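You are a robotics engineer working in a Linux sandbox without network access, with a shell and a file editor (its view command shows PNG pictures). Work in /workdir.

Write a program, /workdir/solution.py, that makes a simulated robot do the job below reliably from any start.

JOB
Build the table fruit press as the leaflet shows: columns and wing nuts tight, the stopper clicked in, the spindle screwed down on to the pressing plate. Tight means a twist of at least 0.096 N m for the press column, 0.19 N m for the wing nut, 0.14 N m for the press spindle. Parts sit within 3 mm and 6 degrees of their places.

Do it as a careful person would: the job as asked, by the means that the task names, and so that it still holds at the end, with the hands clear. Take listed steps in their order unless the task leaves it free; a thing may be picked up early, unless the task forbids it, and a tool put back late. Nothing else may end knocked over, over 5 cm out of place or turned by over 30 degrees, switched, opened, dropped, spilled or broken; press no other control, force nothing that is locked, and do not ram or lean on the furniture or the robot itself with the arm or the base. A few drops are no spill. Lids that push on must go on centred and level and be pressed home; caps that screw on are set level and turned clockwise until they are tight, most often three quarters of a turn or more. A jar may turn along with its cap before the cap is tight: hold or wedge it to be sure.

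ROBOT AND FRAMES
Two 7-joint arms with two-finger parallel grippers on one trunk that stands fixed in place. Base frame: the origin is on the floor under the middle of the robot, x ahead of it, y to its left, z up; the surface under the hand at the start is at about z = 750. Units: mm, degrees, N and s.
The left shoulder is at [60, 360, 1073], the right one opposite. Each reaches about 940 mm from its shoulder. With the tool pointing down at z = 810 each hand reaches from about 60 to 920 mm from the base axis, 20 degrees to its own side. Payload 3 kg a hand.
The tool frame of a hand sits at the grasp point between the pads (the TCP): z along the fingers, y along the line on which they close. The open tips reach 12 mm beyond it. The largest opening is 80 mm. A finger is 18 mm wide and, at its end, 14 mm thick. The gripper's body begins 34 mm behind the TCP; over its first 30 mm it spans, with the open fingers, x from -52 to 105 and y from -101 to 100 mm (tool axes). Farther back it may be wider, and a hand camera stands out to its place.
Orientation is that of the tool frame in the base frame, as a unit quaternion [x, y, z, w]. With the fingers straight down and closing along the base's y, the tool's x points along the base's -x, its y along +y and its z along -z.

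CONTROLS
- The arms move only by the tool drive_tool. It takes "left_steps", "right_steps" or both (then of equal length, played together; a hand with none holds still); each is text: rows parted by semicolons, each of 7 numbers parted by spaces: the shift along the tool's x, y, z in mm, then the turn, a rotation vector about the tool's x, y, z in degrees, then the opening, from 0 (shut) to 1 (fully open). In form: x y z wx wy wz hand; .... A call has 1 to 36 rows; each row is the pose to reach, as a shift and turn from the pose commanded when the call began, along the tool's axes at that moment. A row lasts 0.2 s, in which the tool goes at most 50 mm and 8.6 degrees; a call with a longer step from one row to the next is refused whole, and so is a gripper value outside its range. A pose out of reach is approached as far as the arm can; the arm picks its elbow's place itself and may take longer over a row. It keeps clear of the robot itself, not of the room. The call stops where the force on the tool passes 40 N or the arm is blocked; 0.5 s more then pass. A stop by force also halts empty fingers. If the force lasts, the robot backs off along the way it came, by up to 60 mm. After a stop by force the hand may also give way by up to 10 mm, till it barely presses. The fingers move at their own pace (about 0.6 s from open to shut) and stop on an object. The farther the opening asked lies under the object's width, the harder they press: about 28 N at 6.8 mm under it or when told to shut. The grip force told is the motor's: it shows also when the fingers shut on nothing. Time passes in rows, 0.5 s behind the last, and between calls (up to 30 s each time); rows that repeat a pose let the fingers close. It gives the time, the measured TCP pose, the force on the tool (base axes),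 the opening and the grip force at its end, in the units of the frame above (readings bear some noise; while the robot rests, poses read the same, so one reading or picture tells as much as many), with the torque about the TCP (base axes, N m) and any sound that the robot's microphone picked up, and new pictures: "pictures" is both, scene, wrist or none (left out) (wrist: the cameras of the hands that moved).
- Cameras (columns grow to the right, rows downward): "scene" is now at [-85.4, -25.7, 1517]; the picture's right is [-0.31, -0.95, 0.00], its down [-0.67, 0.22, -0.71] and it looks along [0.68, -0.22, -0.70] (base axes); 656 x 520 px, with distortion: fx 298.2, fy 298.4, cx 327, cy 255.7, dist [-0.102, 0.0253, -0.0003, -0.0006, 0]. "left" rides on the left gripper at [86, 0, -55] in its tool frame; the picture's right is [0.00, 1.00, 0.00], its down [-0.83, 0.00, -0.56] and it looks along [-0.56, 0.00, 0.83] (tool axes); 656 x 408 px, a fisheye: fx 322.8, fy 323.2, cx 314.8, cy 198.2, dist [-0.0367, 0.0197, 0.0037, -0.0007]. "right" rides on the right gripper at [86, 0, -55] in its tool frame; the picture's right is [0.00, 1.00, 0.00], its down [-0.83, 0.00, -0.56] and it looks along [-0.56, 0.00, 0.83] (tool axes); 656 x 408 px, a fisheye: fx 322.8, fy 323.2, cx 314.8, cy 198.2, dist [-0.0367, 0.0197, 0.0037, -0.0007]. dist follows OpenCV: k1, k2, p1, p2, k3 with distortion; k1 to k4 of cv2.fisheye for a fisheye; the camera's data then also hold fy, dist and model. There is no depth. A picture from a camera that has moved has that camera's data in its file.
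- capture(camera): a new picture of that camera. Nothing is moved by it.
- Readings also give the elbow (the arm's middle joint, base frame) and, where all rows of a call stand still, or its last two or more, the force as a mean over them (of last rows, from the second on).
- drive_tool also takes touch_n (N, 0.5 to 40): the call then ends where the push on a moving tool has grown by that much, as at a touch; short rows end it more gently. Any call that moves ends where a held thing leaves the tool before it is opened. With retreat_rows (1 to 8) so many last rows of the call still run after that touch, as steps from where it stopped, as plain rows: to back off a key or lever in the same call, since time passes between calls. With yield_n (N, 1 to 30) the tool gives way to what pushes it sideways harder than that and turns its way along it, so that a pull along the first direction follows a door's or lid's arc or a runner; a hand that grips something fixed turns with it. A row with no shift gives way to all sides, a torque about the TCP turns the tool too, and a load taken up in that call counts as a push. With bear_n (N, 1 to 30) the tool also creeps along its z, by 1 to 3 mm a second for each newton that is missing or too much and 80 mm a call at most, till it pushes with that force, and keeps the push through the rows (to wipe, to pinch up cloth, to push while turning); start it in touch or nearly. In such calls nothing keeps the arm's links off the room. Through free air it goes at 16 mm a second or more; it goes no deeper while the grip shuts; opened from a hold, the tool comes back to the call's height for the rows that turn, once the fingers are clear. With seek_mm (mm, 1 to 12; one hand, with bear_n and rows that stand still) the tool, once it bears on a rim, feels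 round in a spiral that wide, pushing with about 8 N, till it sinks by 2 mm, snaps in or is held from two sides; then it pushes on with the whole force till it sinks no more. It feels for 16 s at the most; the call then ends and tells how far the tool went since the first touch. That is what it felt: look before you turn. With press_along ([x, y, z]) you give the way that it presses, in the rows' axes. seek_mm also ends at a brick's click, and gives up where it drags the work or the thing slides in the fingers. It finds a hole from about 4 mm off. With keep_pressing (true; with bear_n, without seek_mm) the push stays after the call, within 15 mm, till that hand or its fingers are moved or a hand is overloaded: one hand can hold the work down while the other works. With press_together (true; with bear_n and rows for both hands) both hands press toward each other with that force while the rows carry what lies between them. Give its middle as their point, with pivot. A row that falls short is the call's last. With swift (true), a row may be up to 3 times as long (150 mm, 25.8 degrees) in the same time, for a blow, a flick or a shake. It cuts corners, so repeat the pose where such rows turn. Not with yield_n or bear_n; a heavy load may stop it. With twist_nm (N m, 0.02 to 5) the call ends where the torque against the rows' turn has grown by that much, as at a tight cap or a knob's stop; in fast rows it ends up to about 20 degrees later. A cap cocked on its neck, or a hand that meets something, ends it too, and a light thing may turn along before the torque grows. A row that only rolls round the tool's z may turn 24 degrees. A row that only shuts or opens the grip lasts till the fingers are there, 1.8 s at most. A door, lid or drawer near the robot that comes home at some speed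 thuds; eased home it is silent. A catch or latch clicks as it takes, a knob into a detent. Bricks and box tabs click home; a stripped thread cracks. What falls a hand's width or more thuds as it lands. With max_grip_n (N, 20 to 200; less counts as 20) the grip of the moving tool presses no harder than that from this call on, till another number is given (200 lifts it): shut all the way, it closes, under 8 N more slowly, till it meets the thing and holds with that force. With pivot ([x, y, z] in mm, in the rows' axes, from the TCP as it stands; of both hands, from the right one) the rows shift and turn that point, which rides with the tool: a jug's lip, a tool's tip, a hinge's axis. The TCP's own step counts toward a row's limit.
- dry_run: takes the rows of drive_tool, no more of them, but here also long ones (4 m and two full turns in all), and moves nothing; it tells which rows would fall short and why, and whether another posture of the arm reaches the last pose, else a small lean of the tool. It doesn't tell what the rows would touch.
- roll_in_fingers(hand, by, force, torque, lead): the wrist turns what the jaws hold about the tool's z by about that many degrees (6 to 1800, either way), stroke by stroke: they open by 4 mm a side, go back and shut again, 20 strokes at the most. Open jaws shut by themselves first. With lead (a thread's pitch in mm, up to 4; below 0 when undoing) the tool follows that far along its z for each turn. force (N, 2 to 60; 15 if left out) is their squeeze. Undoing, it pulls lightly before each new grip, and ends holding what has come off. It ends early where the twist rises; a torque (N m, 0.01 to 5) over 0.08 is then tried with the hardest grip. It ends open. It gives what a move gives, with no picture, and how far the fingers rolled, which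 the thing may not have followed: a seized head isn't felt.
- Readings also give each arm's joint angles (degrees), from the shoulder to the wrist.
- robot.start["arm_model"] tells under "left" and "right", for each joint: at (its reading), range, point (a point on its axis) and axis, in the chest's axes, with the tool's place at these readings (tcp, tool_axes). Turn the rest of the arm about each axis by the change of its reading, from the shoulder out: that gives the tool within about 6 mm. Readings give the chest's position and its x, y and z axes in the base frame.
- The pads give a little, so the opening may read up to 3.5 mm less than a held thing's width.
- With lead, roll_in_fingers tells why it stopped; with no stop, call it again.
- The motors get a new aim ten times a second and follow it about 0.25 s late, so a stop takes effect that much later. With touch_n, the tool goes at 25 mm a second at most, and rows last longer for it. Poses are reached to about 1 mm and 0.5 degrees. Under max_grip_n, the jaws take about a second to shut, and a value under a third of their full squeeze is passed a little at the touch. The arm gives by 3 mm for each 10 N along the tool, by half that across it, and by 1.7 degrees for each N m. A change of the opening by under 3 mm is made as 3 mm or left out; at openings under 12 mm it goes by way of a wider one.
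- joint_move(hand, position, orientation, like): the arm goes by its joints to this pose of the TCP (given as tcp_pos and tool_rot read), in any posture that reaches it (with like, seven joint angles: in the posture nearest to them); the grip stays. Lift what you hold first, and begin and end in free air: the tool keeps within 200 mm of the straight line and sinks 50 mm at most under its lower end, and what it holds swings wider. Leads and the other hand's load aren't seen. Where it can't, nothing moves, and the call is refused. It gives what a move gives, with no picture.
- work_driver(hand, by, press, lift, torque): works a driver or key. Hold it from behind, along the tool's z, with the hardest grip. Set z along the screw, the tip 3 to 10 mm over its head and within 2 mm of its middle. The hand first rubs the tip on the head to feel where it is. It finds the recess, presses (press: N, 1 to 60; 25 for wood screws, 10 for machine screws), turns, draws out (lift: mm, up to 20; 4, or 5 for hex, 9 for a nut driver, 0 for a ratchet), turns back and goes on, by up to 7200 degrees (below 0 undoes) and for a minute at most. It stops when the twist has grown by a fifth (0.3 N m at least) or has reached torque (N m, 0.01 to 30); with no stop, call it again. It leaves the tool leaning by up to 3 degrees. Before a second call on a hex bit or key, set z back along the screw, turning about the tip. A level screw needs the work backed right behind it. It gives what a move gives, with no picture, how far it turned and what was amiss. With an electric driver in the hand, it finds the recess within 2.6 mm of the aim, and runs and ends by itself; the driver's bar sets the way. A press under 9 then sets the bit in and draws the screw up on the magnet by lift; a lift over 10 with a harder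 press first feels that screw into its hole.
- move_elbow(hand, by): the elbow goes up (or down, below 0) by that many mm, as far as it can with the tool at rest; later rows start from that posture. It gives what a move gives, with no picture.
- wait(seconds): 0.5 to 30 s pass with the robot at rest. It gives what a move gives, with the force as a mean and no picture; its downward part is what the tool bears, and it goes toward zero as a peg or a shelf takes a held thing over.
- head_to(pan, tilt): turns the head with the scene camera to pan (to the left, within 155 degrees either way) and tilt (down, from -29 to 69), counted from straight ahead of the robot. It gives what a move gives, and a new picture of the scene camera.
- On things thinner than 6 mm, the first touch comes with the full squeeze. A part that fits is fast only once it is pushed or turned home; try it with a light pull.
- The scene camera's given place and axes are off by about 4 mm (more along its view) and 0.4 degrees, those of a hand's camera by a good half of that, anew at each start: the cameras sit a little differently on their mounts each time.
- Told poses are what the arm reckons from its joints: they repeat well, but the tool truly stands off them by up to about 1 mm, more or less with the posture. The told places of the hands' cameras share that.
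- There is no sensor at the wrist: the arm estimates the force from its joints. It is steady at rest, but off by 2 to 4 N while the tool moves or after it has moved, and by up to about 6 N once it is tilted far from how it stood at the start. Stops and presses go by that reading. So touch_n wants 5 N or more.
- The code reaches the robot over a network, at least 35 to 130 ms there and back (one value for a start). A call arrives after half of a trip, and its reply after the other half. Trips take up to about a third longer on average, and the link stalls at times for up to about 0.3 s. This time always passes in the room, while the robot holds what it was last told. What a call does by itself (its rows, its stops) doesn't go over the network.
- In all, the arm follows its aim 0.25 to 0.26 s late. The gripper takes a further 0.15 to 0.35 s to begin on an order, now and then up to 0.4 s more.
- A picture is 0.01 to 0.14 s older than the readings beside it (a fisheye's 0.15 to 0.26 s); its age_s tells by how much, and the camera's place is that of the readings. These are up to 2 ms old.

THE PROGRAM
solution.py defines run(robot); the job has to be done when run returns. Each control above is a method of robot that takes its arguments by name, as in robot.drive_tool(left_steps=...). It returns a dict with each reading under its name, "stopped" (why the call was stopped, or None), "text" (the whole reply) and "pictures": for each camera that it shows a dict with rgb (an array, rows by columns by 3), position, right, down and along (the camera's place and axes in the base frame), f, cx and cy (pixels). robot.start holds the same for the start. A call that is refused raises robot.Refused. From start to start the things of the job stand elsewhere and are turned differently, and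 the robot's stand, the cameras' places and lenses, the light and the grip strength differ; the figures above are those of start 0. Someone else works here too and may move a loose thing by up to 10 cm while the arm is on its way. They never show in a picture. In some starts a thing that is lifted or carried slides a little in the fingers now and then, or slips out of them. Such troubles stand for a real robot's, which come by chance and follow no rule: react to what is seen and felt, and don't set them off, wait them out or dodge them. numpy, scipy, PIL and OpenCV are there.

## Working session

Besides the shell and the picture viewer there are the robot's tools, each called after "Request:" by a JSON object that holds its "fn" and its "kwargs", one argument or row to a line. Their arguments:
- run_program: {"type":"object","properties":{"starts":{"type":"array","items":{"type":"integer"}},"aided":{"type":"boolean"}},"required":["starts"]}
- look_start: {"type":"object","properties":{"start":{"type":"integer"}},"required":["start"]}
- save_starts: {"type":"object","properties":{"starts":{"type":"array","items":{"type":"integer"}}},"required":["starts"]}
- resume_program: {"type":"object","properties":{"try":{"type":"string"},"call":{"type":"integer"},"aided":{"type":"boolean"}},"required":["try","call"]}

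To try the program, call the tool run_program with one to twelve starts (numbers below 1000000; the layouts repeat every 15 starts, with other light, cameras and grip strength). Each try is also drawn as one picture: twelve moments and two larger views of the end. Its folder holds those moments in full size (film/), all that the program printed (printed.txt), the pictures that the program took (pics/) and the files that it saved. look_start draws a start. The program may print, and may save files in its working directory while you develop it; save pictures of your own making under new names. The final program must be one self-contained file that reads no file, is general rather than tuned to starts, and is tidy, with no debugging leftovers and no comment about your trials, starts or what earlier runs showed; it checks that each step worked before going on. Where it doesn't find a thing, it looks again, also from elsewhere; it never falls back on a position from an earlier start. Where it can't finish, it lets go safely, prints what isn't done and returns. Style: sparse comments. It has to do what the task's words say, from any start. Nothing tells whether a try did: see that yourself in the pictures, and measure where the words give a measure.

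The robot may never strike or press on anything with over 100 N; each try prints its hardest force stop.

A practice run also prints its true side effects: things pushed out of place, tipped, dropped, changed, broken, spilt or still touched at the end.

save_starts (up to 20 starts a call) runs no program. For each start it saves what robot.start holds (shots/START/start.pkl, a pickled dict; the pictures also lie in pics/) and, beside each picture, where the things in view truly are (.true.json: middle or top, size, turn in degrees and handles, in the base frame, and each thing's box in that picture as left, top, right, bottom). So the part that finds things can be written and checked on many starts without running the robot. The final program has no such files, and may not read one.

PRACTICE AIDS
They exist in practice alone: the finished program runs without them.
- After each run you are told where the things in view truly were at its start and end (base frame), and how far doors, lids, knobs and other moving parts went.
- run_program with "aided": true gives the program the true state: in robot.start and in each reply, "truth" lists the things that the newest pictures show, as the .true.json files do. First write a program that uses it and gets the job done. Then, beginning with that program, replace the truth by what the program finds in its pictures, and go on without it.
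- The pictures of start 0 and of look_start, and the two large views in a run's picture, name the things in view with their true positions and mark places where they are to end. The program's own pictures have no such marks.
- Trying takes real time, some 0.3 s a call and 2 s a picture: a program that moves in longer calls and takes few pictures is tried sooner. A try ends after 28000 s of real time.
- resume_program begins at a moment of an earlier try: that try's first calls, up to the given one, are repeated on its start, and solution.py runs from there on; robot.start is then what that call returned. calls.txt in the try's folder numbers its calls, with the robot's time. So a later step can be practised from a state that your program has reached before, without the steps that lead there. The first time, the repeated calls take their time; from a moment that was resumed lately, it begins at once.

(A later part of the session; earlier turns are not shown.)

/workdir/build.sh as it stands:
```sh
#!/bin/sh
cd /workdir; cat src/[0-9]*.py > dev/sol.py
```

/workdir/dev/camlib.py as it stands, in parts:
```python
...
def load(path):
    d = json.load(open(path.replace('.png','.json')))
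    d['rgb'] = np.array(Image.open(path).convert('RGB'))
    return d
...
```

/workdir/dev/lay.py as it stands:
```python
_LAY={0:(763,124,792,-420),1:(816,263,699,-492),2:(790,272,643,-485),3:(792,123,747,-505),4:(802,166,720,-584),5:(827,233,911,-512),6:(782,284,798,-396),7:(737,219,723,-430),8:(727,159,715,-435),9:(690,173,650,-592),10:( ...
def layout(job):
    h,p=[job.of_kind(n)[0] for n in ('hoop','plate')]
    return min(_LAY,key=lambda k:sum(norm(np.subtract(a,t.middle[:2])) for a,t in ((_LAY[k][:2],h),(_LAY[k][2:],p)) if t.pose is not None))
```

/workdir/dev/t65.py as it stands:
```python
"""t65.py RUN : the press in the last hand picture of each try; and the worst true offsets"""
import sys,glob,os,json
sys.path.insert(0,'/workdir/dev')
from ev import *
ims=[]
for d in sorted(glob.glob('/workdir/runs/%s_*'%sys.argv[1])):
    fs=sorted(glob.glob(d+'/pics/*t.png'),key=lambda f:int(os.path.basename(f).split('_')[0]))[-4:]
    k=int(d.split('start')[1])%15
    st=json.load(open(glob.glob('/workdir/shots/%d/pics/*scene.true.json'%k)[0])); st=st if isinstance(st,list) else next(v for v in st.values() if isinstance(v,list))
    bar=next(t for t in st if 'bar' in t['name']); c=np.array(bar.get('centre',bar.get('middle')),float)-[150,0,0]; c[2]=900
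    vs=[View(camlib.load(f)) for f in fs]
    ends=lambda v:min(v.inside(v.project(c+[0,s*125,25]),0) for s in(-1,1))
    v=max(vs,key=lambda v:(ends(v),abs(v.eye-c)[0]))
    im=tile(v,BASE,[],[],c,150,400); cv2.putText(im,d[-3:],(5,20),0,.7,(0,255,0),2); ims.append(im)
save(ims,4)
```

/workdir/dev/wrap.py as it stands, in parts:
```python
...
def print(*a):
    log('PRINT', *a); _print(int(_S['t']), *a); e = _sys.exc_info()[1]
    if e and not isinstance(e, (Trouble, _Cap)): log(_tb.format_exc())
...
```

```bash
cd /workdir && python3 dev/t65.py 036 && ls runs/036_start604 && ls runs/036_start604/pics | tail -12 && ls runs/036_start604/film
```

```text
calls.txt
film
film.png
pics
printed.txt
solution.py
884_right.json
884_right.png
919_right.json
919_right.png
922_right.json
922_right.png
925_right.json
925_right.png
929_right.json
929_right.png
932_right.json
932_right.png
00_0s.png
01_37s.png
02_124s.png
03_178s.png
04_254s.png
05_318s.png
06_437s.png
07_541s.png
08_743s.png
09_1015s.png
10_1126s.png
11_1259s.png
```

View /tmp/ev.png

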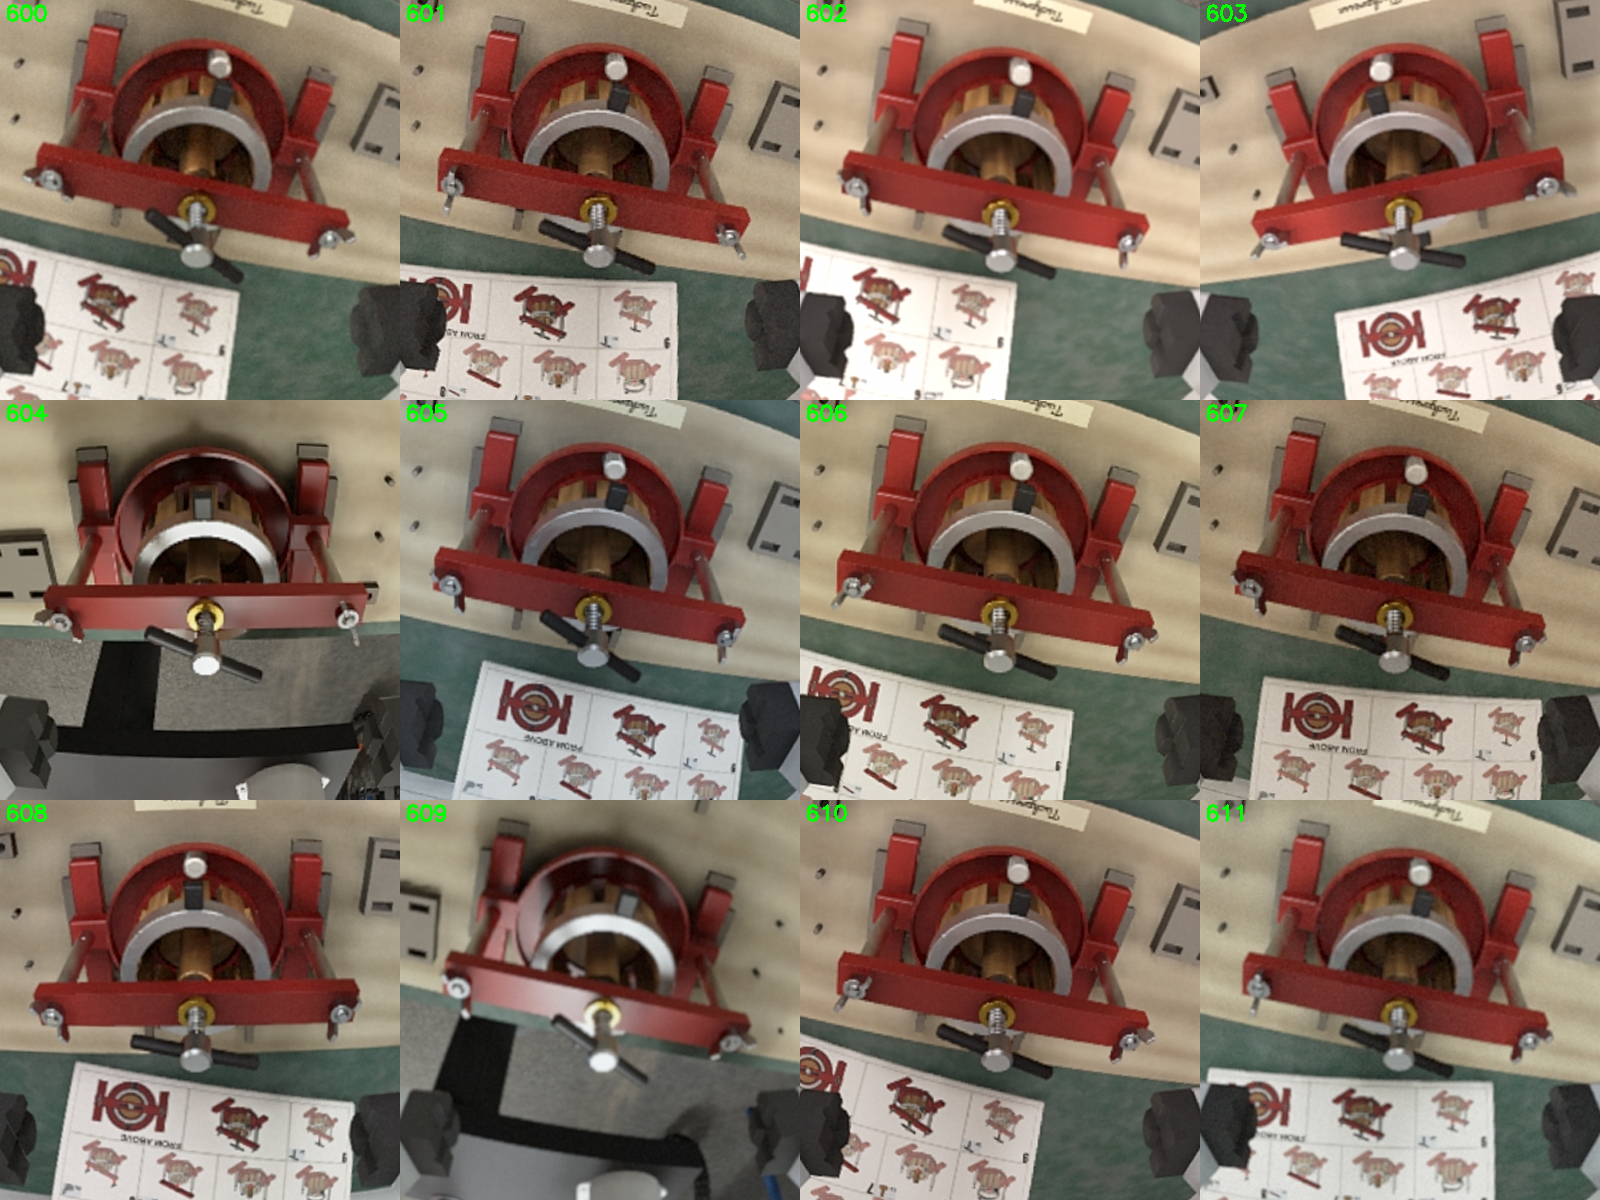

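View /workdir/runs/036_start604/film.png

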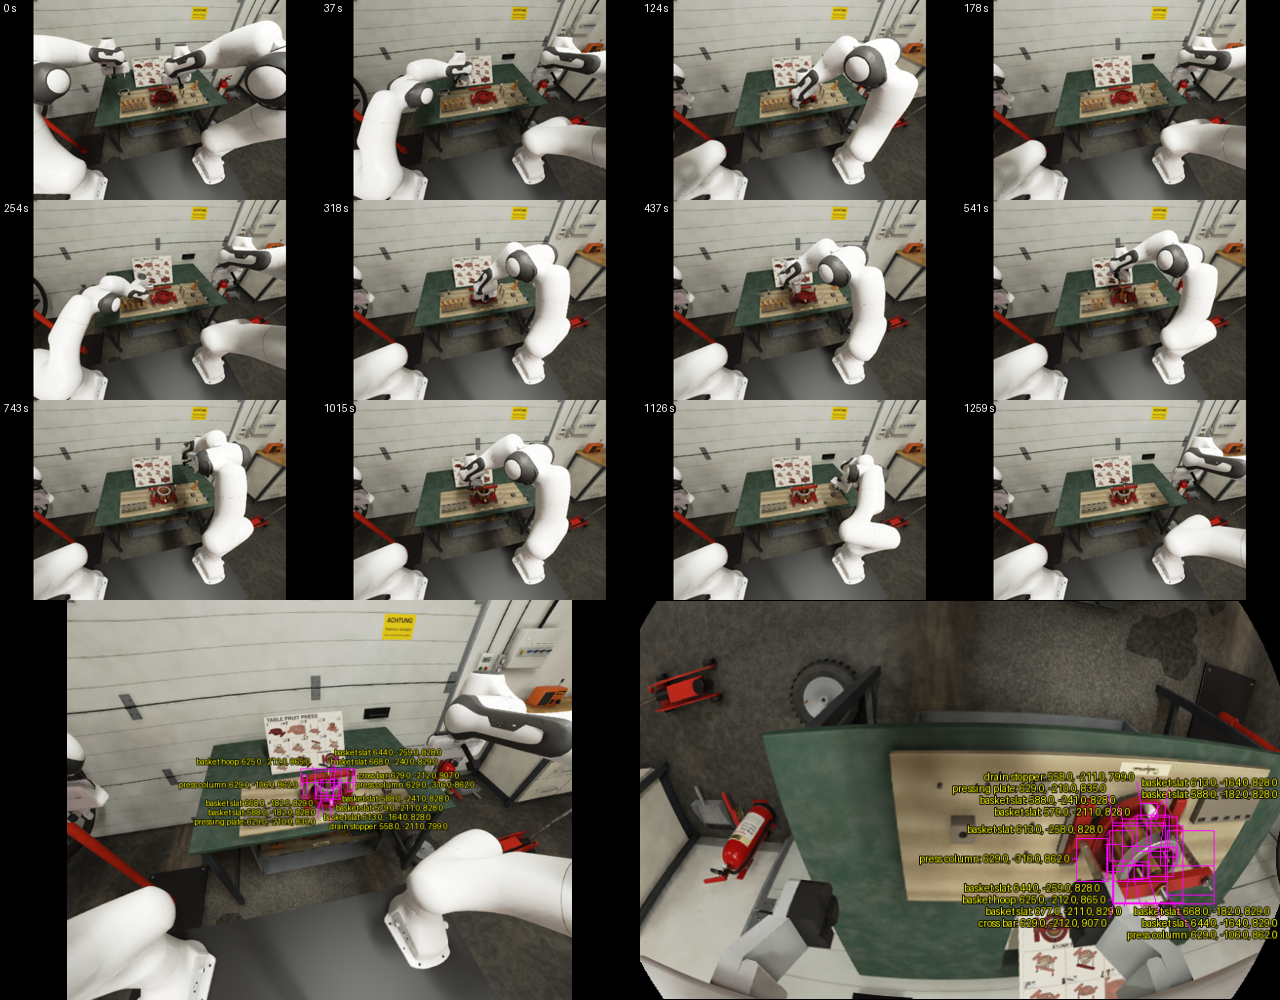

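```bash
cd /workdir && ls runs/036_start604/pics/*.png | xargs -n1 basename | tr '\n' ' '; echo; sed -n 1,5p runs/036_start604/calls.txt | cut -c1-300; wc runs/036_start604/calls.txt; cat dev/t65.py; cat dev/lg.sh; cat mk.sh; ls dev
```

```text
000_left.png 000_right.png 000_scene.png 006_right.png 009_right.png 012_right.png 016_right.png 019_right.png 022_right.png 026_right.png 029_right.png 032_right.png 036_right.png 039_right.png 045_left.png 048_left.png 052_left.png 055_left.png 058_left.png 065_right.png 068_right.png 072_right.png 075_right.png 080_right.png 095_right.png 098_right.png 103_right.png 113_right.png 121_right.png 124_right.png 131_left.png 145_left.png 151_left.png 155_left.png 163_left.png 166_left.png 171_left.png 178_left.png 181_left.png 188_left.png 198_left.png 210_right.png 218_right.png 221_right.png 263_right.png 271_right.png 274_right.png 277_right.png 281_right.png 288_right.png 292_right.png 317_right.png 321_right.png 329_right.png 332_right.png 357_right.png 361_right.png 368_right.png 374_right.png 378_right.png 385_right.png 388_right.png 393_right.png 397_right.png 405_right.png 411_right.png 415_right.png 423_right.png 426_right.png 432_right.png 436_right.png 443_right.png 446_right.png 453_right.png 457_right.png 468_right.png 471_right.png 475_right.png 483_right.png 486_right.png 491_right.png 495_right.png 502_right.png 505_right.png 515_right.png 519_right.png 526_right.png 529_right.png 535_right.png 541_left.png 549_left.png 552_left.png 558_left.png 562_left.png 569_left.png 572_left.png 578_left.png 581_left.png 584_left.png 588_left.png 595_left.png 602_left.png 607_right.png 611_right.png 615_right.png 622_right.png 625_right.png 631_right.png 635_right.png 642_right.png 644_right.png 650_right.png 653_right.png 656_right.png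 660_right.png 667_right.png 674_right.png 677_right.png 681_right.png 689_right.png 736_right.png 739_right.png 742_right.png 746_right.png 753_right.png 760_right.png 763_right.png 767_right.png 775_right.png 825_right.png 828_right.png 831_right.png 835_right.png 844_right.png 851_right.png 854_right.png 858_right.png 867_right.png 877_right.png 884_right.png 919_right.png 922_right.png 925_right.png 929_right.png 932_right.png 
1 0.5 s dry_run
2 3.2 s drive_tool
3 3.3 s dry_run
4 5.2 s drive_tool
5 5.3 s capture
  882  3528 19364 runs/036_start604/calls.txt
"""t65.py RUN : the press in the last hand picture of each try; and the worst true offsets"""
import sys,glob,os,json
sys.path.insert(0,'/workdir/dev')
from ev import *
ims=[]
for d in sorted(glob.glob('/workdir/runs/%s_*'%sys.argv[1])):
    fs=sorted(glob.glob(d+'/pics/*t.png'),key=lambda f:int(os.path.basename(f).split('_')[0]))[-4:]
    k=int(d.split('start')[1])%15
    st=json.load(open(glob.glob('/workdir/shots/%d/pics/*scene.true.json'%k)[0])); st=st if isinstance(st,list) else next(v for v in st.values() if isinstance(v,list))
    bar=next(t for t in st if 'bar' in t['name']); c=np.array(bar.get('centre',bar.get('middle')),float)-[150,0,0]; c[2]=900
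    vs=[View(camlib.load(f)) for f in fs]
    ends=lambda v:min(v.inside(v.project(c+[0,s*125,25]),0) for s in(-1,1))
    v=max(vs,key=lambda v:(ends(v),abs(v.eye-c)[0]))
    im=tile(v,BASE,[],[],c,150,400); cv2.putText(im,d[-3:],(5,20),0,.7,(0,255,0),2); ims.append(im)
save(ims,4)
#!/bin/sh
# lg.sh RUN from to  (call numbers)
awk -v a=${2:-0} -v b=${3:-99999} '$1>=a && $1<=b' runs/$1/log.txt | grep -v "\.capture\|every row is in reach\|stops so far" | sed 's/stopped in row \([0-9]*\) ([a-z]* hand): the /STOP\1 /; s/force on the tool changed by as much as was asked.*/touch/; s/torque grew by the amount asked.*/twist/; s/  */ /g; s/\[ /[/g; s/\. / /g; s/\.\]/]/g; s/-0 /0 /g' | cut -c1-${W:-170}
#!/bin/sh
# usage: mk.sh [script]  -> solution.py with the dev wrapper
cd /workdir; sh build.sh; cat dev/sol.py dev/wrap.py dev/lay.py $1 > solution.py; python3 -c "import solution"; rm -f log.txt
cal.pkl
calib_try.py
camlib.py
dimfit.py
dl.py
e1.py
e2.py
ed.py
ev.py
expB.py
expC_body.py
expD_body.py
expT.py
kin.py
lay.py
lg.sh
lib0.py
mkres.py
mkworld.py
mock.py
scrA.py
sol.py
src_ctx4
strip.py
surv.py
t1.py
t10.py
t11.py
t12.py
t13.py
t14.py
t15.py
t16.py
t17.py
t18.py
t19.py
t2.py
t20.py
t21.py
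t22.py
t23.py
t24.py
t25.py
t26.py
t27.py
t28.py
t29.py
t3.py
t30.py
t31.py
t32.py
t33.py
t34.py
t35.py
t36.py
t37.py
t38.py
t39.py
t4.py
t40.py
t41.py
t42.py
t43.py
t44.py
t45.py
t46.py
t47.py
t48.py
t49.py
t5.py
t50.py
t51.py
t52.py
t53.py
t54.py
t55.py
t56.py
t57.py
t58.py
t59.py
t6.py
t60.py
t61.py
t62.py
t63.py
t64.py
t65.py
t7.py
t8.py
t9.py
tw.py
verb.py
world0.pkl
world1.pkl
world10.pkl
world11.pkl
world12.pkl
world13.pkl
world14.pkl
world2.pkl
world3.pkl
world4.pkl
world5.pkl
world6.pkl
world7.pkl
world8.pkl
world9.pkl
wrap.py
```

```bash
cd /workdir && cat dev/ev.py | head -70; cat dev/wrap.py; cat dev/lay.py | head -40; cat dev/mkres.py | head -40; sed -n 555,640p runs/036_start604/calls.txt | tr '\n' ';'
```

```text
"""python3 dev/ev.py RUN EV[:r] ...  -> /tmp/ev.png ; red = start pose, cyan = result"""
import sys,pickle,re,os
sys.path.insert(0,'/workdir/dev')
from dl import *
def folder(r): return glob.glob('/workdir/runs/%s'%r)[0]
def pics(r):
    d=folder(r); caps=[int(l.split()[0]) for l in open(d+'/log.txt') if ' .capture ' in l or ' head_to' in l]
    fs=sorted(f for f in glob.glob(d+'/pics/*.png') if not os.path.basename(f).startswith('000_'))
    fs.sort(key=lambda f:int(os.path.basename(f).split('_')[0]))
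    return dict(zip(caps,fs))
def events(r): return pickle.load(open(folder(r)+'/events.pkl','rb'))
def unpack(r,k):
    e=events(r)[k]; P=pics(r); views=[]
    for i,(n,side,pose,gap) in enumerate(e['views']):
        if side=='scene': continue
        v=View(camlib.load(P[n]),np.eye(4),gap)
        if 'told' in e: v.warped(e['told'][i]@inverse(v.told))
        v.pose=pose; v.n=n; views.append(v)
    return e,getattr(sol,e['shape']),views,[Thing(getattr(sol,s),p) for s,p in e['things']]
def tile(v,shape,poses,things,at,r,size=330):
    rp=r*323/norm(at-v.eye); s=size/2/rp; o=v.project(np.array(at,float))-rp
    im=cv2.warpAffine(np.float32(v.rgb),np.float32([[s,0,-o[0]*s],[0,s,-o[1]*s]]),(size,size),flags=cv2.INTER_CUBIC)
    im=np.ascontiguousarray((255*np.clip(im/255,0,1)**.8).astype(np.uint8))
    for pose,col in poses:
        if pose is None: continue
        b=v.blockers(things,carry(pose,shape.middle),shape.radius)
        Pp,T,L=v.outline(shape,pose,b)
        for p,q in zip(v.project(Pp-T*.4),v.project(Pp+T*.4)):
            cv2.line(im,tuple(((p-o)*s*16).astype(int)),tuple(((q-o)*s*16).astype(int)),col,1,cv2.LINE_AA,4)
    return im
def save(ims,cols=4,f='/tmp/ev.png'):
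    h=max(i.shape[0] for i in ims); w=max(i.shape[1] for i in ims); rows=-(-len(ims)//cols); out=np.zeros((rows*h,min(cols,len(ims))*w,3),np.uint8)
    for k,i in enumerate(ims): out[k//cols*h:k//cols*h+i.shape[0],k%cols*w:k%cols*w+i.shape[1]]=i
    cv2.imwrite(f,out[...,::-1])
if __name__=='__main__':
    ims=[]; run=None
    for a in sys.argv[1:]:
        if '_' in a: run=a; continue
        k,*r=a.split(':'); e,shape,views,things=unpack(run,int(k)); p=e['p1'] if e['p1'] is not None else e['p0']
        at=carry(p,shape.middle)
        for v in sorted([v for v in views if v.inside(v.project(at))],key=lambda v:norm(v.eye-at))[:int(r[1]) if len(r)>1 else 3]:
            im=tile(v,shape,[(e['p0'],(255,0,0)),(e['p1'],(0,255,255))],things,at,float(r[0]) if r and r[0] else shape.radius*1.3+14)
            cv2.putText(im,'%s EV%s n%d %.2f'%(run[-7:],k,v.n,e['score']),(3,14),0,.45,(0,255,0),1); ims.append(im)
    save(ims)


# ======================= development wrapper (not part of the final program)
import sys as _sys, resource as _rs, pickle as _pk, time as _tm, traceback as _tb
np.set_printoptions(suppress=True, precision=1, linewidth=200)
_LOG = open('log.txt', 'w', buffering=1); _EV = []; _S = dict(n=0, t=0, t0=_tm.time(), truth=None)
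_NAMES = {id(v): k for k, v in list(globals().items()) if isinstance(v, Shape)}
def log(*a): _LOG.write('%4d %6.1f ' % (_S['n'], _S['t']) + ' '.join(str(x) for x in a) + '\n')
_print = print
def print(*a):
    log('PRINT', *a); _print(int(_S['t']), *a); e = _sys.exc_info()[1]
    if e and not isinstance(e, (Trouble, _Cap)): log(_tb.format_exc())
class _Cap(BaseException): pass
class _Proxy:
    def __init__(s, r): s.r, s.start, s.Refused = r, r.start, r.Refused
    def __getattr__(s, name):
        def call(**kw):
            if _S['t'] > CAP: raise _Cap()
            who = [f.name for f in _tb.extract_stack()[:-1] if f.name not in ('drive', 'move', 'shift', 'w', '<module>')][-2:]
            try: r = getattr(s.r, name)(**kw)
            except s.Refused as e: _S['n'] += 1; log('  REFUSED', name, who, e, str(kw)[:600]); raise
            _S['n'] += 1; _S['t'] = r.get('time', _S['t'])
            side = 'left' if 'left_steps' in kw or 'left' in (kw.get('hand'), kw.get('camera')) else 'right'
            if name == 'capture': _S['truth'] = r.get('truth'); log('  .capture', side)
            elif name == 'dry_run': log('  .dry', side, r['text'][:230])
            else:
                q = frame(r[side + '_tcp_pos'], Rotation.from_quat(r[side + '_tool_rot']).as_matrix()); a = _S['job'].arms[side == 'left']
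                sp = a.split(q); rows = kw.get(side + '_steps', '').count(';') + 1
                log('  .%s %s/%s n%d' % (side[0], *who, rows), sp[:3], 'L%.0f Y%.0f' % (norm(sp[3:6]), sp[6]), 'g%.1f' % r[side + '_finger_gap'], 'F', np.array(r[side + '_ft_force']).round(), 'T%.2f' % r[side + '_ft_torque'][2],
                    'q', [int(x) for x in r[side + '_joint angles']], (r['stopped'] or '')[:110], r.get('heard') or '', r.get('fingers rolled') or '')
                more = [l for l in r['text'].split('\n') if not l.startswith(('time', 'left', 'right', 'chest', 'head', 'stopped', 'heard', 'stops so far'))]
                if more and not r['stopped']: log('  TEXT', ' / '.join(more)[:200])
            return r
        return call
def _pp(p): return 'None' if p is None else '%s t%.1f y%.0f' % (p[:3, 3], tilt(p), bearing(p[:3, 0]))
def _true(shape, pose):
    nm = _NAMES[id(shape)].lower(); c = carry(pose, shape.middle)
    ts = [t for t in _S['truth'] or [] if nm in t['name'] and norm(t['centre'] - c) < 150]
    if not ts: return ''
    t = min(ts, key=lambda t: norm(t['centre'] - c)); return '| est-true %s tilt %s' % (c - t['centre'], t['tilt'])
def _ev(tag, shape, views, things, p0, p1, score):
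    _EV.append(dict(tag=tag, n=_S['n'], shape=_NAMES[id(shape)], views=[(getattr(v, 'n', 0), getattr(v, 'side', 'scene'), v.pose, v.gap) for v in views],
                    things=[(_NAMES[id(t.shape)], t.pose) for t in things], p0=p0, p1=p1, score=score, told=[v.told for v in views], warp=_S['job'].left.warp))
    log('EV%d' % (len(_EV) - 1), tag, _NAMES[id(shape)], '%.2f' % score, _pp(p1), '' if p0 is None or p1 is None else 'd%s r%s' % ((p1 - p0)[:3, 3], rotvec(p1[:3, :3] @ p0[:3, :3].T)), '' if p1 is None else _true(shape, p1))
def _caller(): return [f.name for f in _tb.extract_stack() if f.name != 'w'][-2]
_view, _slid, _locate, _fit, _agree, _still, _insp = Arm.view, slid, locate, fit, agreement, View.still_shows, Job.inspect
def w(s): v = _view(s); v.n, v.side = _S['n'], s.side; return v
Arm.view = w
def w(shape, pose, pads, view, things, sinks, price): r = _slid(shape, pose, pads, view, things, sinks, price); _ev('see_load', shape, [view], things, pose, r, price); return r
slid = w
def w(s, t, o): r = _still(s, t, o); log('still', r); return r
View.still_shows = w
def w(s, part, views):
    p0 = part.pose; _S['ag'] = []; r = _insp(s, part, views); _ev('inspect', part.shape, views, s.things(part), p0, part.pose, max(_S['ag'], default=0)); return r
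Job.inspect = w
def w(kind, views, things, *a): r = _locate(kind, views, things, *a); _ev(_caller(), kind.shape, views, things, None, r[1], r[0]); return r
locate = w
def w(shape, pose, views, things, *a, **k):
    r = _fit(shape, pose, views, things, *a, **k); c = _caller()
    if c not in ('inspect', 'settle', '<listcomp>'): _ev('fit:' + c, shape, views, things, pose, r, 0)
    return r
fit = w
def w(*a):
    r = _agree(*a); c = _caller()
    if c == 'measure_base': log('agreement %.2f' % r)
    _S.setdefault('ag', []).append(r)
    return r
agreement = w
def _trace(name):
    f = getattr(Job, name)
    def w(s, *a, **k):
        log('>', name, *[x.kind.name for x in a if isinstance(x, Part)]); r = f(s, *a, **k)
        if name == 'plan' and r:
            a, b = [r.arm.split(p @ r.grasp.pose) for p in (r.source, r.goal.host.pose @ r.goal.local)]
            log('LEG %s c%.1f %s %s L%.0f Y%.0f -> %s%s L%.0f Y%.0f grip%s w%.1f short%s' % (r.arm.side, r.cost, 'R' if r.grasp.rough else '', a[:3], norm(a[3:6]), a[6], 'seat' if r.goal.host is s.base else 'stand' if r.goal.depth else 'spot', b[:3], norm(b[3:6]), b[6], r.grasp.pose[:3, 3], r.grasp.width, r.grasp.short))
        if name in ('enter', 'confirm'): log('<', name, r, '' if name != 'enter' else 'left %.1f' % s.left_to_go(*a))
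        if name == 'take_stock': log('lens', [(x.lens[:3, 3], rotvec(x.lens[:3, :3])) for x in s.arms])
        if name in ('advance', 'take_stock'): _pk.dump(_EV, open('events.pkl', 'wb')); log('real', int(_tm.time() - _S['t0']), 'cpu', int(_tm.process_time()), 'MB', _rs.getrusage(0).ru_maxrss // 1024)
        return r
    setattr(Job, name, w)
for _n in 'take_stock make_room mount advance find plan pick put enter confirm screw screw_on click_in clear_round open_ring drag make_ready set_aside lay_down review'.split(): _trace(_n)
_init = Job.__init__
def w(s, r): _S['job'] = s; _init(s, r)
Job.__init__ = w
def stage(job, part):
    ready = []
    def step(part):
        job.make_ready(part)
        leg = job.plan(part)
        if not leg or leg.goal.host is job.base: ready.append(1)
        else: job.transfer(part, leg)
    for _ in range(6):
        if not ready: job.attempt(step, part)
_run = run
def run(robot):
    try: (script or _run)(_Proxy(robot))
    except _Cap: print('time cap')
    except Exception: log(_tb.format_exc()); print(_tb.format_exc()[-500:])
    _pk.dump(_EV, open('events.pkl', 'wb'))
CAP, script = 1700, None
_LAY={0:(763,124,792,-420),1:(816,263,699,-492),2:(790,272,643,-485),3:(792,123,747,-505),4:(802,166,720,-584),5:(827,233,911,-512),6:(782,284,798,-396),7:(737,219,723,-430),8:(727,159,715,-435),9:(690,173,650,-592),10:(756,310,777,-326),11:(825,237,723,-419),12:(752,245,793,-280),13:(838,385,658,-410),14:(829,198,809,-532)}
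def layout(job):
    h,p=[job.of_kind(n)[0] for n in ('hoop','plate')]
    return min(_LAY,key=lambda k:sum(norm(np.subtract(a,t.middle[:2])) for a,t in ((_LAY[k][:2],h),(_LAY[k][2:],p)) if t.pose is not None))
"""mkres.py RUN EV > script: the job's state at that event, for resume_program"""
from ev import *
run,k=sys.argv[1],int(sys.argv[2]); e,shape,views,things=unpack(run,k); st=pickle.load(open('/workdir/shots/%d/start.pkl'%(int(run.split('start')[1])%15),'rb'))
lens={}
for i,x in enumerate(events(run)[:k+1]):
    for n,side,pose,gap in x['views'][:1]:
        if side!='scene' and x['tag'] in('close_in','find','inspect'): lens[side]=(i,)
for side,(i,) in list(lens.items()):
    v=unpack(run,i)[2][0]; lens[side]=(inverse(v.told)@v.pose).tolist()
print('_T=',[(n,p.tolist()) for n,p in e['things']]); print('_P=',(e['shape'],e['p1'].tolist())); print('_L=',lens); print('_W=',e.get('warp',np.eye(4)).tolist())
print('_M=',json.loads(json.dumps(st['arm_model'],default=lambda a:a.tolist())))
print('''
def restore(robot):
    robot.start=dict(robot.start,arm_model=_M); j=Job(robot); kinds={v.shape:v for v in KINDS.values()}
    T=[(globals()[n],np.array(p)) for n,p in _T+[_P]]
    j.fixed=[Thing(s,p) for s,p in T if s not in kinds]; j.base,j.board,j.leaflet=j.fixed[:3]
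    j.parts=[Part(kinds[s],p) for s,p in T if s in kinds]
    for p in j.parts: p.seat=j.seat_under(p); p.done=bool(p.seat); p.in_stand=False
    for a in j.arms: a.lens=np.array(_L.get(a.side,np.eye(4)))
    j.left.warp=np.array(_W); j.left.read(robot.start); j.left.aim=j.left.pose
    return j,j.parts[-1]
''')
555 727.4 s drive_tool;556 728.1 s drive_tool;557 729.9 s drive_tool;558 731.2 s drive_tool;559 732.4 s drive_tool;560 733.8 s drive_tool;561 733.8 s capture;562 734.1 s dry_run;563 738.5 s drive_tool;564 738.5 s dry_run;565 740.9 s drive_tool;566 741.0 s capture;567 741.1 s dry_run;568 743.0 s drive_tool;569 743.1 s capture;570 744.0 s dry_run;571 744.1 s dry_run;572 747.0 s drive_tool;573 747.1 s capture;574 748.0 s drive_tool;575 749.7 s drive_tool;576 751.1 s drive_tool;577 752.0 s drive_tool;578 752.1 s dry_run;579 756.5 s drive_tool;580 756.5 s capture;581 757.5 s drive_tool;582 759.3 s drive_tool;583 759.3 s capture;584 760.4 s drive_tool;585 761.1 s drive_tool;586 763.0 s drive_tool;587 764.4 s drive_tool;588 765.7 s drive_tool;589 765.8 s capture;590 766.8 s dry_run;591 766.9 s dry_run;592 769.5 s drive_tool;593 769.5 s capture;594 770.5 s drive_tool;595 772.3 s drive_tool;596 773.7 s drive_tool;597 774.6 s drive_tool;598 774.7 s dry_run;599 777.9 s drive_tool;600 778.0 s capture;601 779.3 s drive_tool;602 779.4 s capture;603 780.4 s drive_tool;604 782.9 s drive_tool;605 784.3 s drive_tool;606 785.6 s drive_tool;607 785.7 s capture;608 786.0 s dry_run;609 789.1 s drive_tool;610 789.2 s capture;611 789.3 s dry_run;612 791.5 s drive_tool;613 791.6 s capture;614 793.7 s dry_run;615 793.8 s dry_run;616 796.8 s drive_tool;617 796.8 s capture;618 797.7 s drive_tool;619 799.5 s drive_tool;620 803.8 s drive_tool;621 804.8 s drive_tool;622 804.9 s dry_run;623 807.9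 s drive_tool;624 808.0 s capture;625 808.9 s drive_tool;626 810.4 s drive_tool;627 811.7 s drive_tool;628 813.1 s drive_tool;629 813.2 s dry_run;630 814.7 s drive_tool;631 814.8 s capture;632 814.9 s dry_run;633 817.1 s drive_tool;634 817.1 s capture;635 817.5 s dry_run;636 817.6 s dry_run;637 819.3 s drive_tool;638 819.4 s capture;639 820.2 s drive_tool;640 822.0 s drive_tool;
```

```bash
cd /workdir && python3 - <<'E'
import cv2,numpy as np
d='runs/036_start604/pics/'
fs=['611_right','615_right','622_right','625_right','631_right','635_right','642_right','644_right','650_right']
ims=[]
for f in fs:
    im=cv2.imread(d+f+'.png'); cv2.putText(im,f,(5,20),0,.7,(0,255,0),2); ims.append(im)
cv2.imwrite('/tmp/a.png',np.vstack([np.hstack(ims[i:i+3]) for i in (0,3,6)]))
E
```

```text
(no output)
```

View /tmp/a.png

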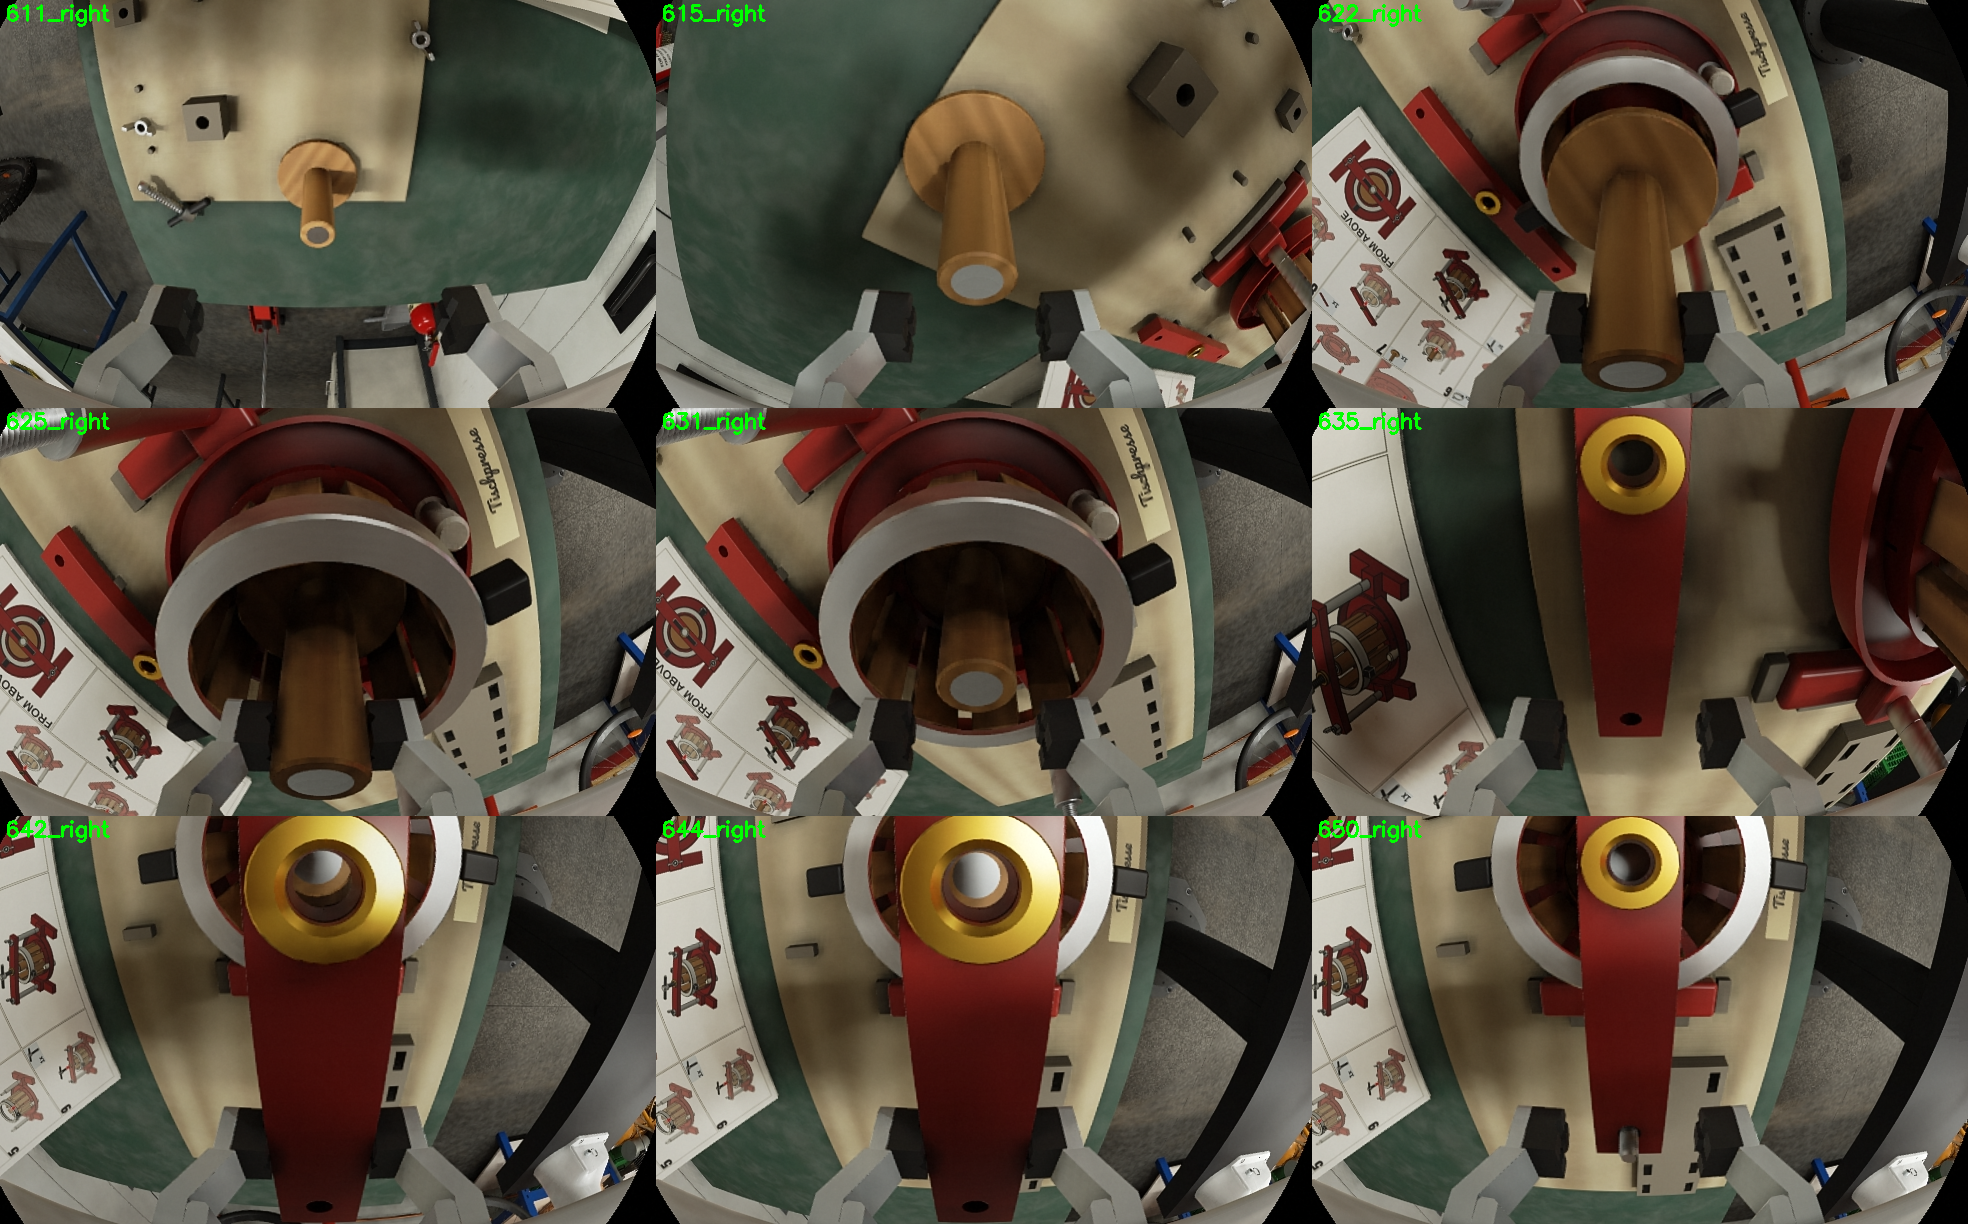

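```bash
cd /workdir && cat dev/dl.py dev/camlib.py | head -60; python3 -c "
import json;print(json.load(open('runs/036_start604/pics/622_right.json')))"
```

```text
import sys; sys.path.insert(0,'/workdir/dev')
from sol import *
import sol
import camlib, glob, json, time
from camlib import sheet
np.set_printoptions(suppress=True,precision=2,linewidth=200)
def V(f,corr=None,gap=79.9):
    if not f.startswith('/'): 
        r,n=f.split(':'); f=glob.glob('/workdir/runs/%s/pics/%s_*.png'%(r,n))[0]
    d=camlib.load(f)
    if corr is None: corr=nudge(np.array(camlib.CAL0['left' if 'left' in f else 'right']))
    v=View(d,corr,gap); v.f=f; return v
def draw(v,things,at=None,r=60,size=400,occl=True,gamma=.8,others=[]):
    if at is None: s=size/408; o=np.zeros(2); W,H=int(656*s),size
    else:
        rp=r*323/norm(at-v.eye); s=size/2/rp; o=v.project(np.array(at,float))-rp; W=H=size
    im=cv2.warpAffine(np.float32(v.rgb),np.float32([[s,0,-o[0]*s],[0,s,-o[1]*s]]),(W,H),flags=cv2.INTER_CUBIC)
    im=np.ascontiguousarray((255*np.clip(im/255,0,1)**gamma).astype(np.uint8))
    for t in things:
        b=v.blockers([x for x in things+others if x is not t],t.middle,t.shape.radius) if occl else None
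        P,T,L=v.outline(t.shape,t.pose,b)
        for p,q in zip(v.project(P-T*.35),v.project(P+T*.35)):
            cv2.line(im,tuple(((p-o)*s*16).astype(int)),tuple(((q-o)*s*16).astype(int)),(0,255,255),1,cv2.LINE_AA,4)
    return im
C0=frame((630,-210,762))
import numpy as np, cv2, json
from PIL import Image
def load(path):
    d = json.load(open(path.replace('.png','.json')))
    d['rgb'] = np.array(Image.open(path).convert('RGB'))
    return d
class Cam:
    def __init__(s, d):
        if isinstance(d,str): d = load(d)
        s.d=d; s.rgb=d['rgb']; s.p=np.array(d['position'],float)
        M=np.array([d['right'],d['down'],d['along']],float).T
        u,_,vt=np.linalg.svd(M); s.R=u@vt
        s.K=np.array([[d['f'],0,d['cx']],[0,d['fy'],d['cy']],[0,0,1.]]); s.D=np.array(d['dist'],float); s.fish=d['model']=='fisheye'
    def proj(s,P):
        P=np.asarray(P,float); Q=(P-s.p)@s.R
        x,y,z=Q[...,0],Q[...,1],Q[...,2]
        if s.fish:
            r=np.hypot(x,y)+1e-12; t=np.arctan2(r,z); k=s.D; t2=t*t
            td=t*(1+t2*(k[0]+t2*(k[1]+t2*(k[2]+t2*k[3]))))
            a,b=x/r*td,y/r*td
        else:
            x,y=x/z,y/z; r2=x*x+y*y; k=s.D
            f=1+r2*(k[0]+r2*(k[1]+r2*k[4]))
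            a=x*f+2*k[2]*x*y+k[3]*(r2+2*x*x); b=y*f+k[2]*(r2+2*y*y)+2*k[3]*x*y
        return np.stack([a*s.K[0,0]+s.K[0,2], b*s.K[1,1]+s.K[1,2]],-1)
    def ray(s,uv):
        uv=np.asarray(uv,float); sh=uv.shape[:-1]; u=uv.reshape(-1,1,2)
        if s.fish:
            a=(u[:,0,0]-s.K[0,2])/s.K[0,0]; b=(u[:,0,1]-s.K[1,2])/s.K[1,1]; td=np.hypot(a,b)+1e-12; t=td.copy(); k=s.D
            for _ in range(8):
                t2=t*t; t=td/(1+t2*(k[0]+t2*(k[1]+t2*(k[2]+t2*k[3]))))
            v=np.stack([a/td*np.sin(t),b/td*np.sin(t),np.cos(t)],-1)
        else:
            n=cv2.undistortPoints(u,s.K,s.D)[:,0]; v=np.c_[n,np.ones(len(n))]; v/=np.linalg.norm(v,axis=1)[:,None]
        return (v@s.R.T).reshape(*sh,3)
{'position': [587.9, -285.0, 1025.6], 'right': [-0.865, 0.5019, 0.0023], 'down': [0.4168, 0.7157, 0.5605], 'along': [0.2797, 0.4858, -0.8281], 'f': 322.8, 'cx': 314.8, 'cy': 198.2, 'fy': 323.2, 'dist': [-0.0367, 0.0197, 0.0037, -0.0007], 'model': 'fisheye', 'age_s': 0.243}
```

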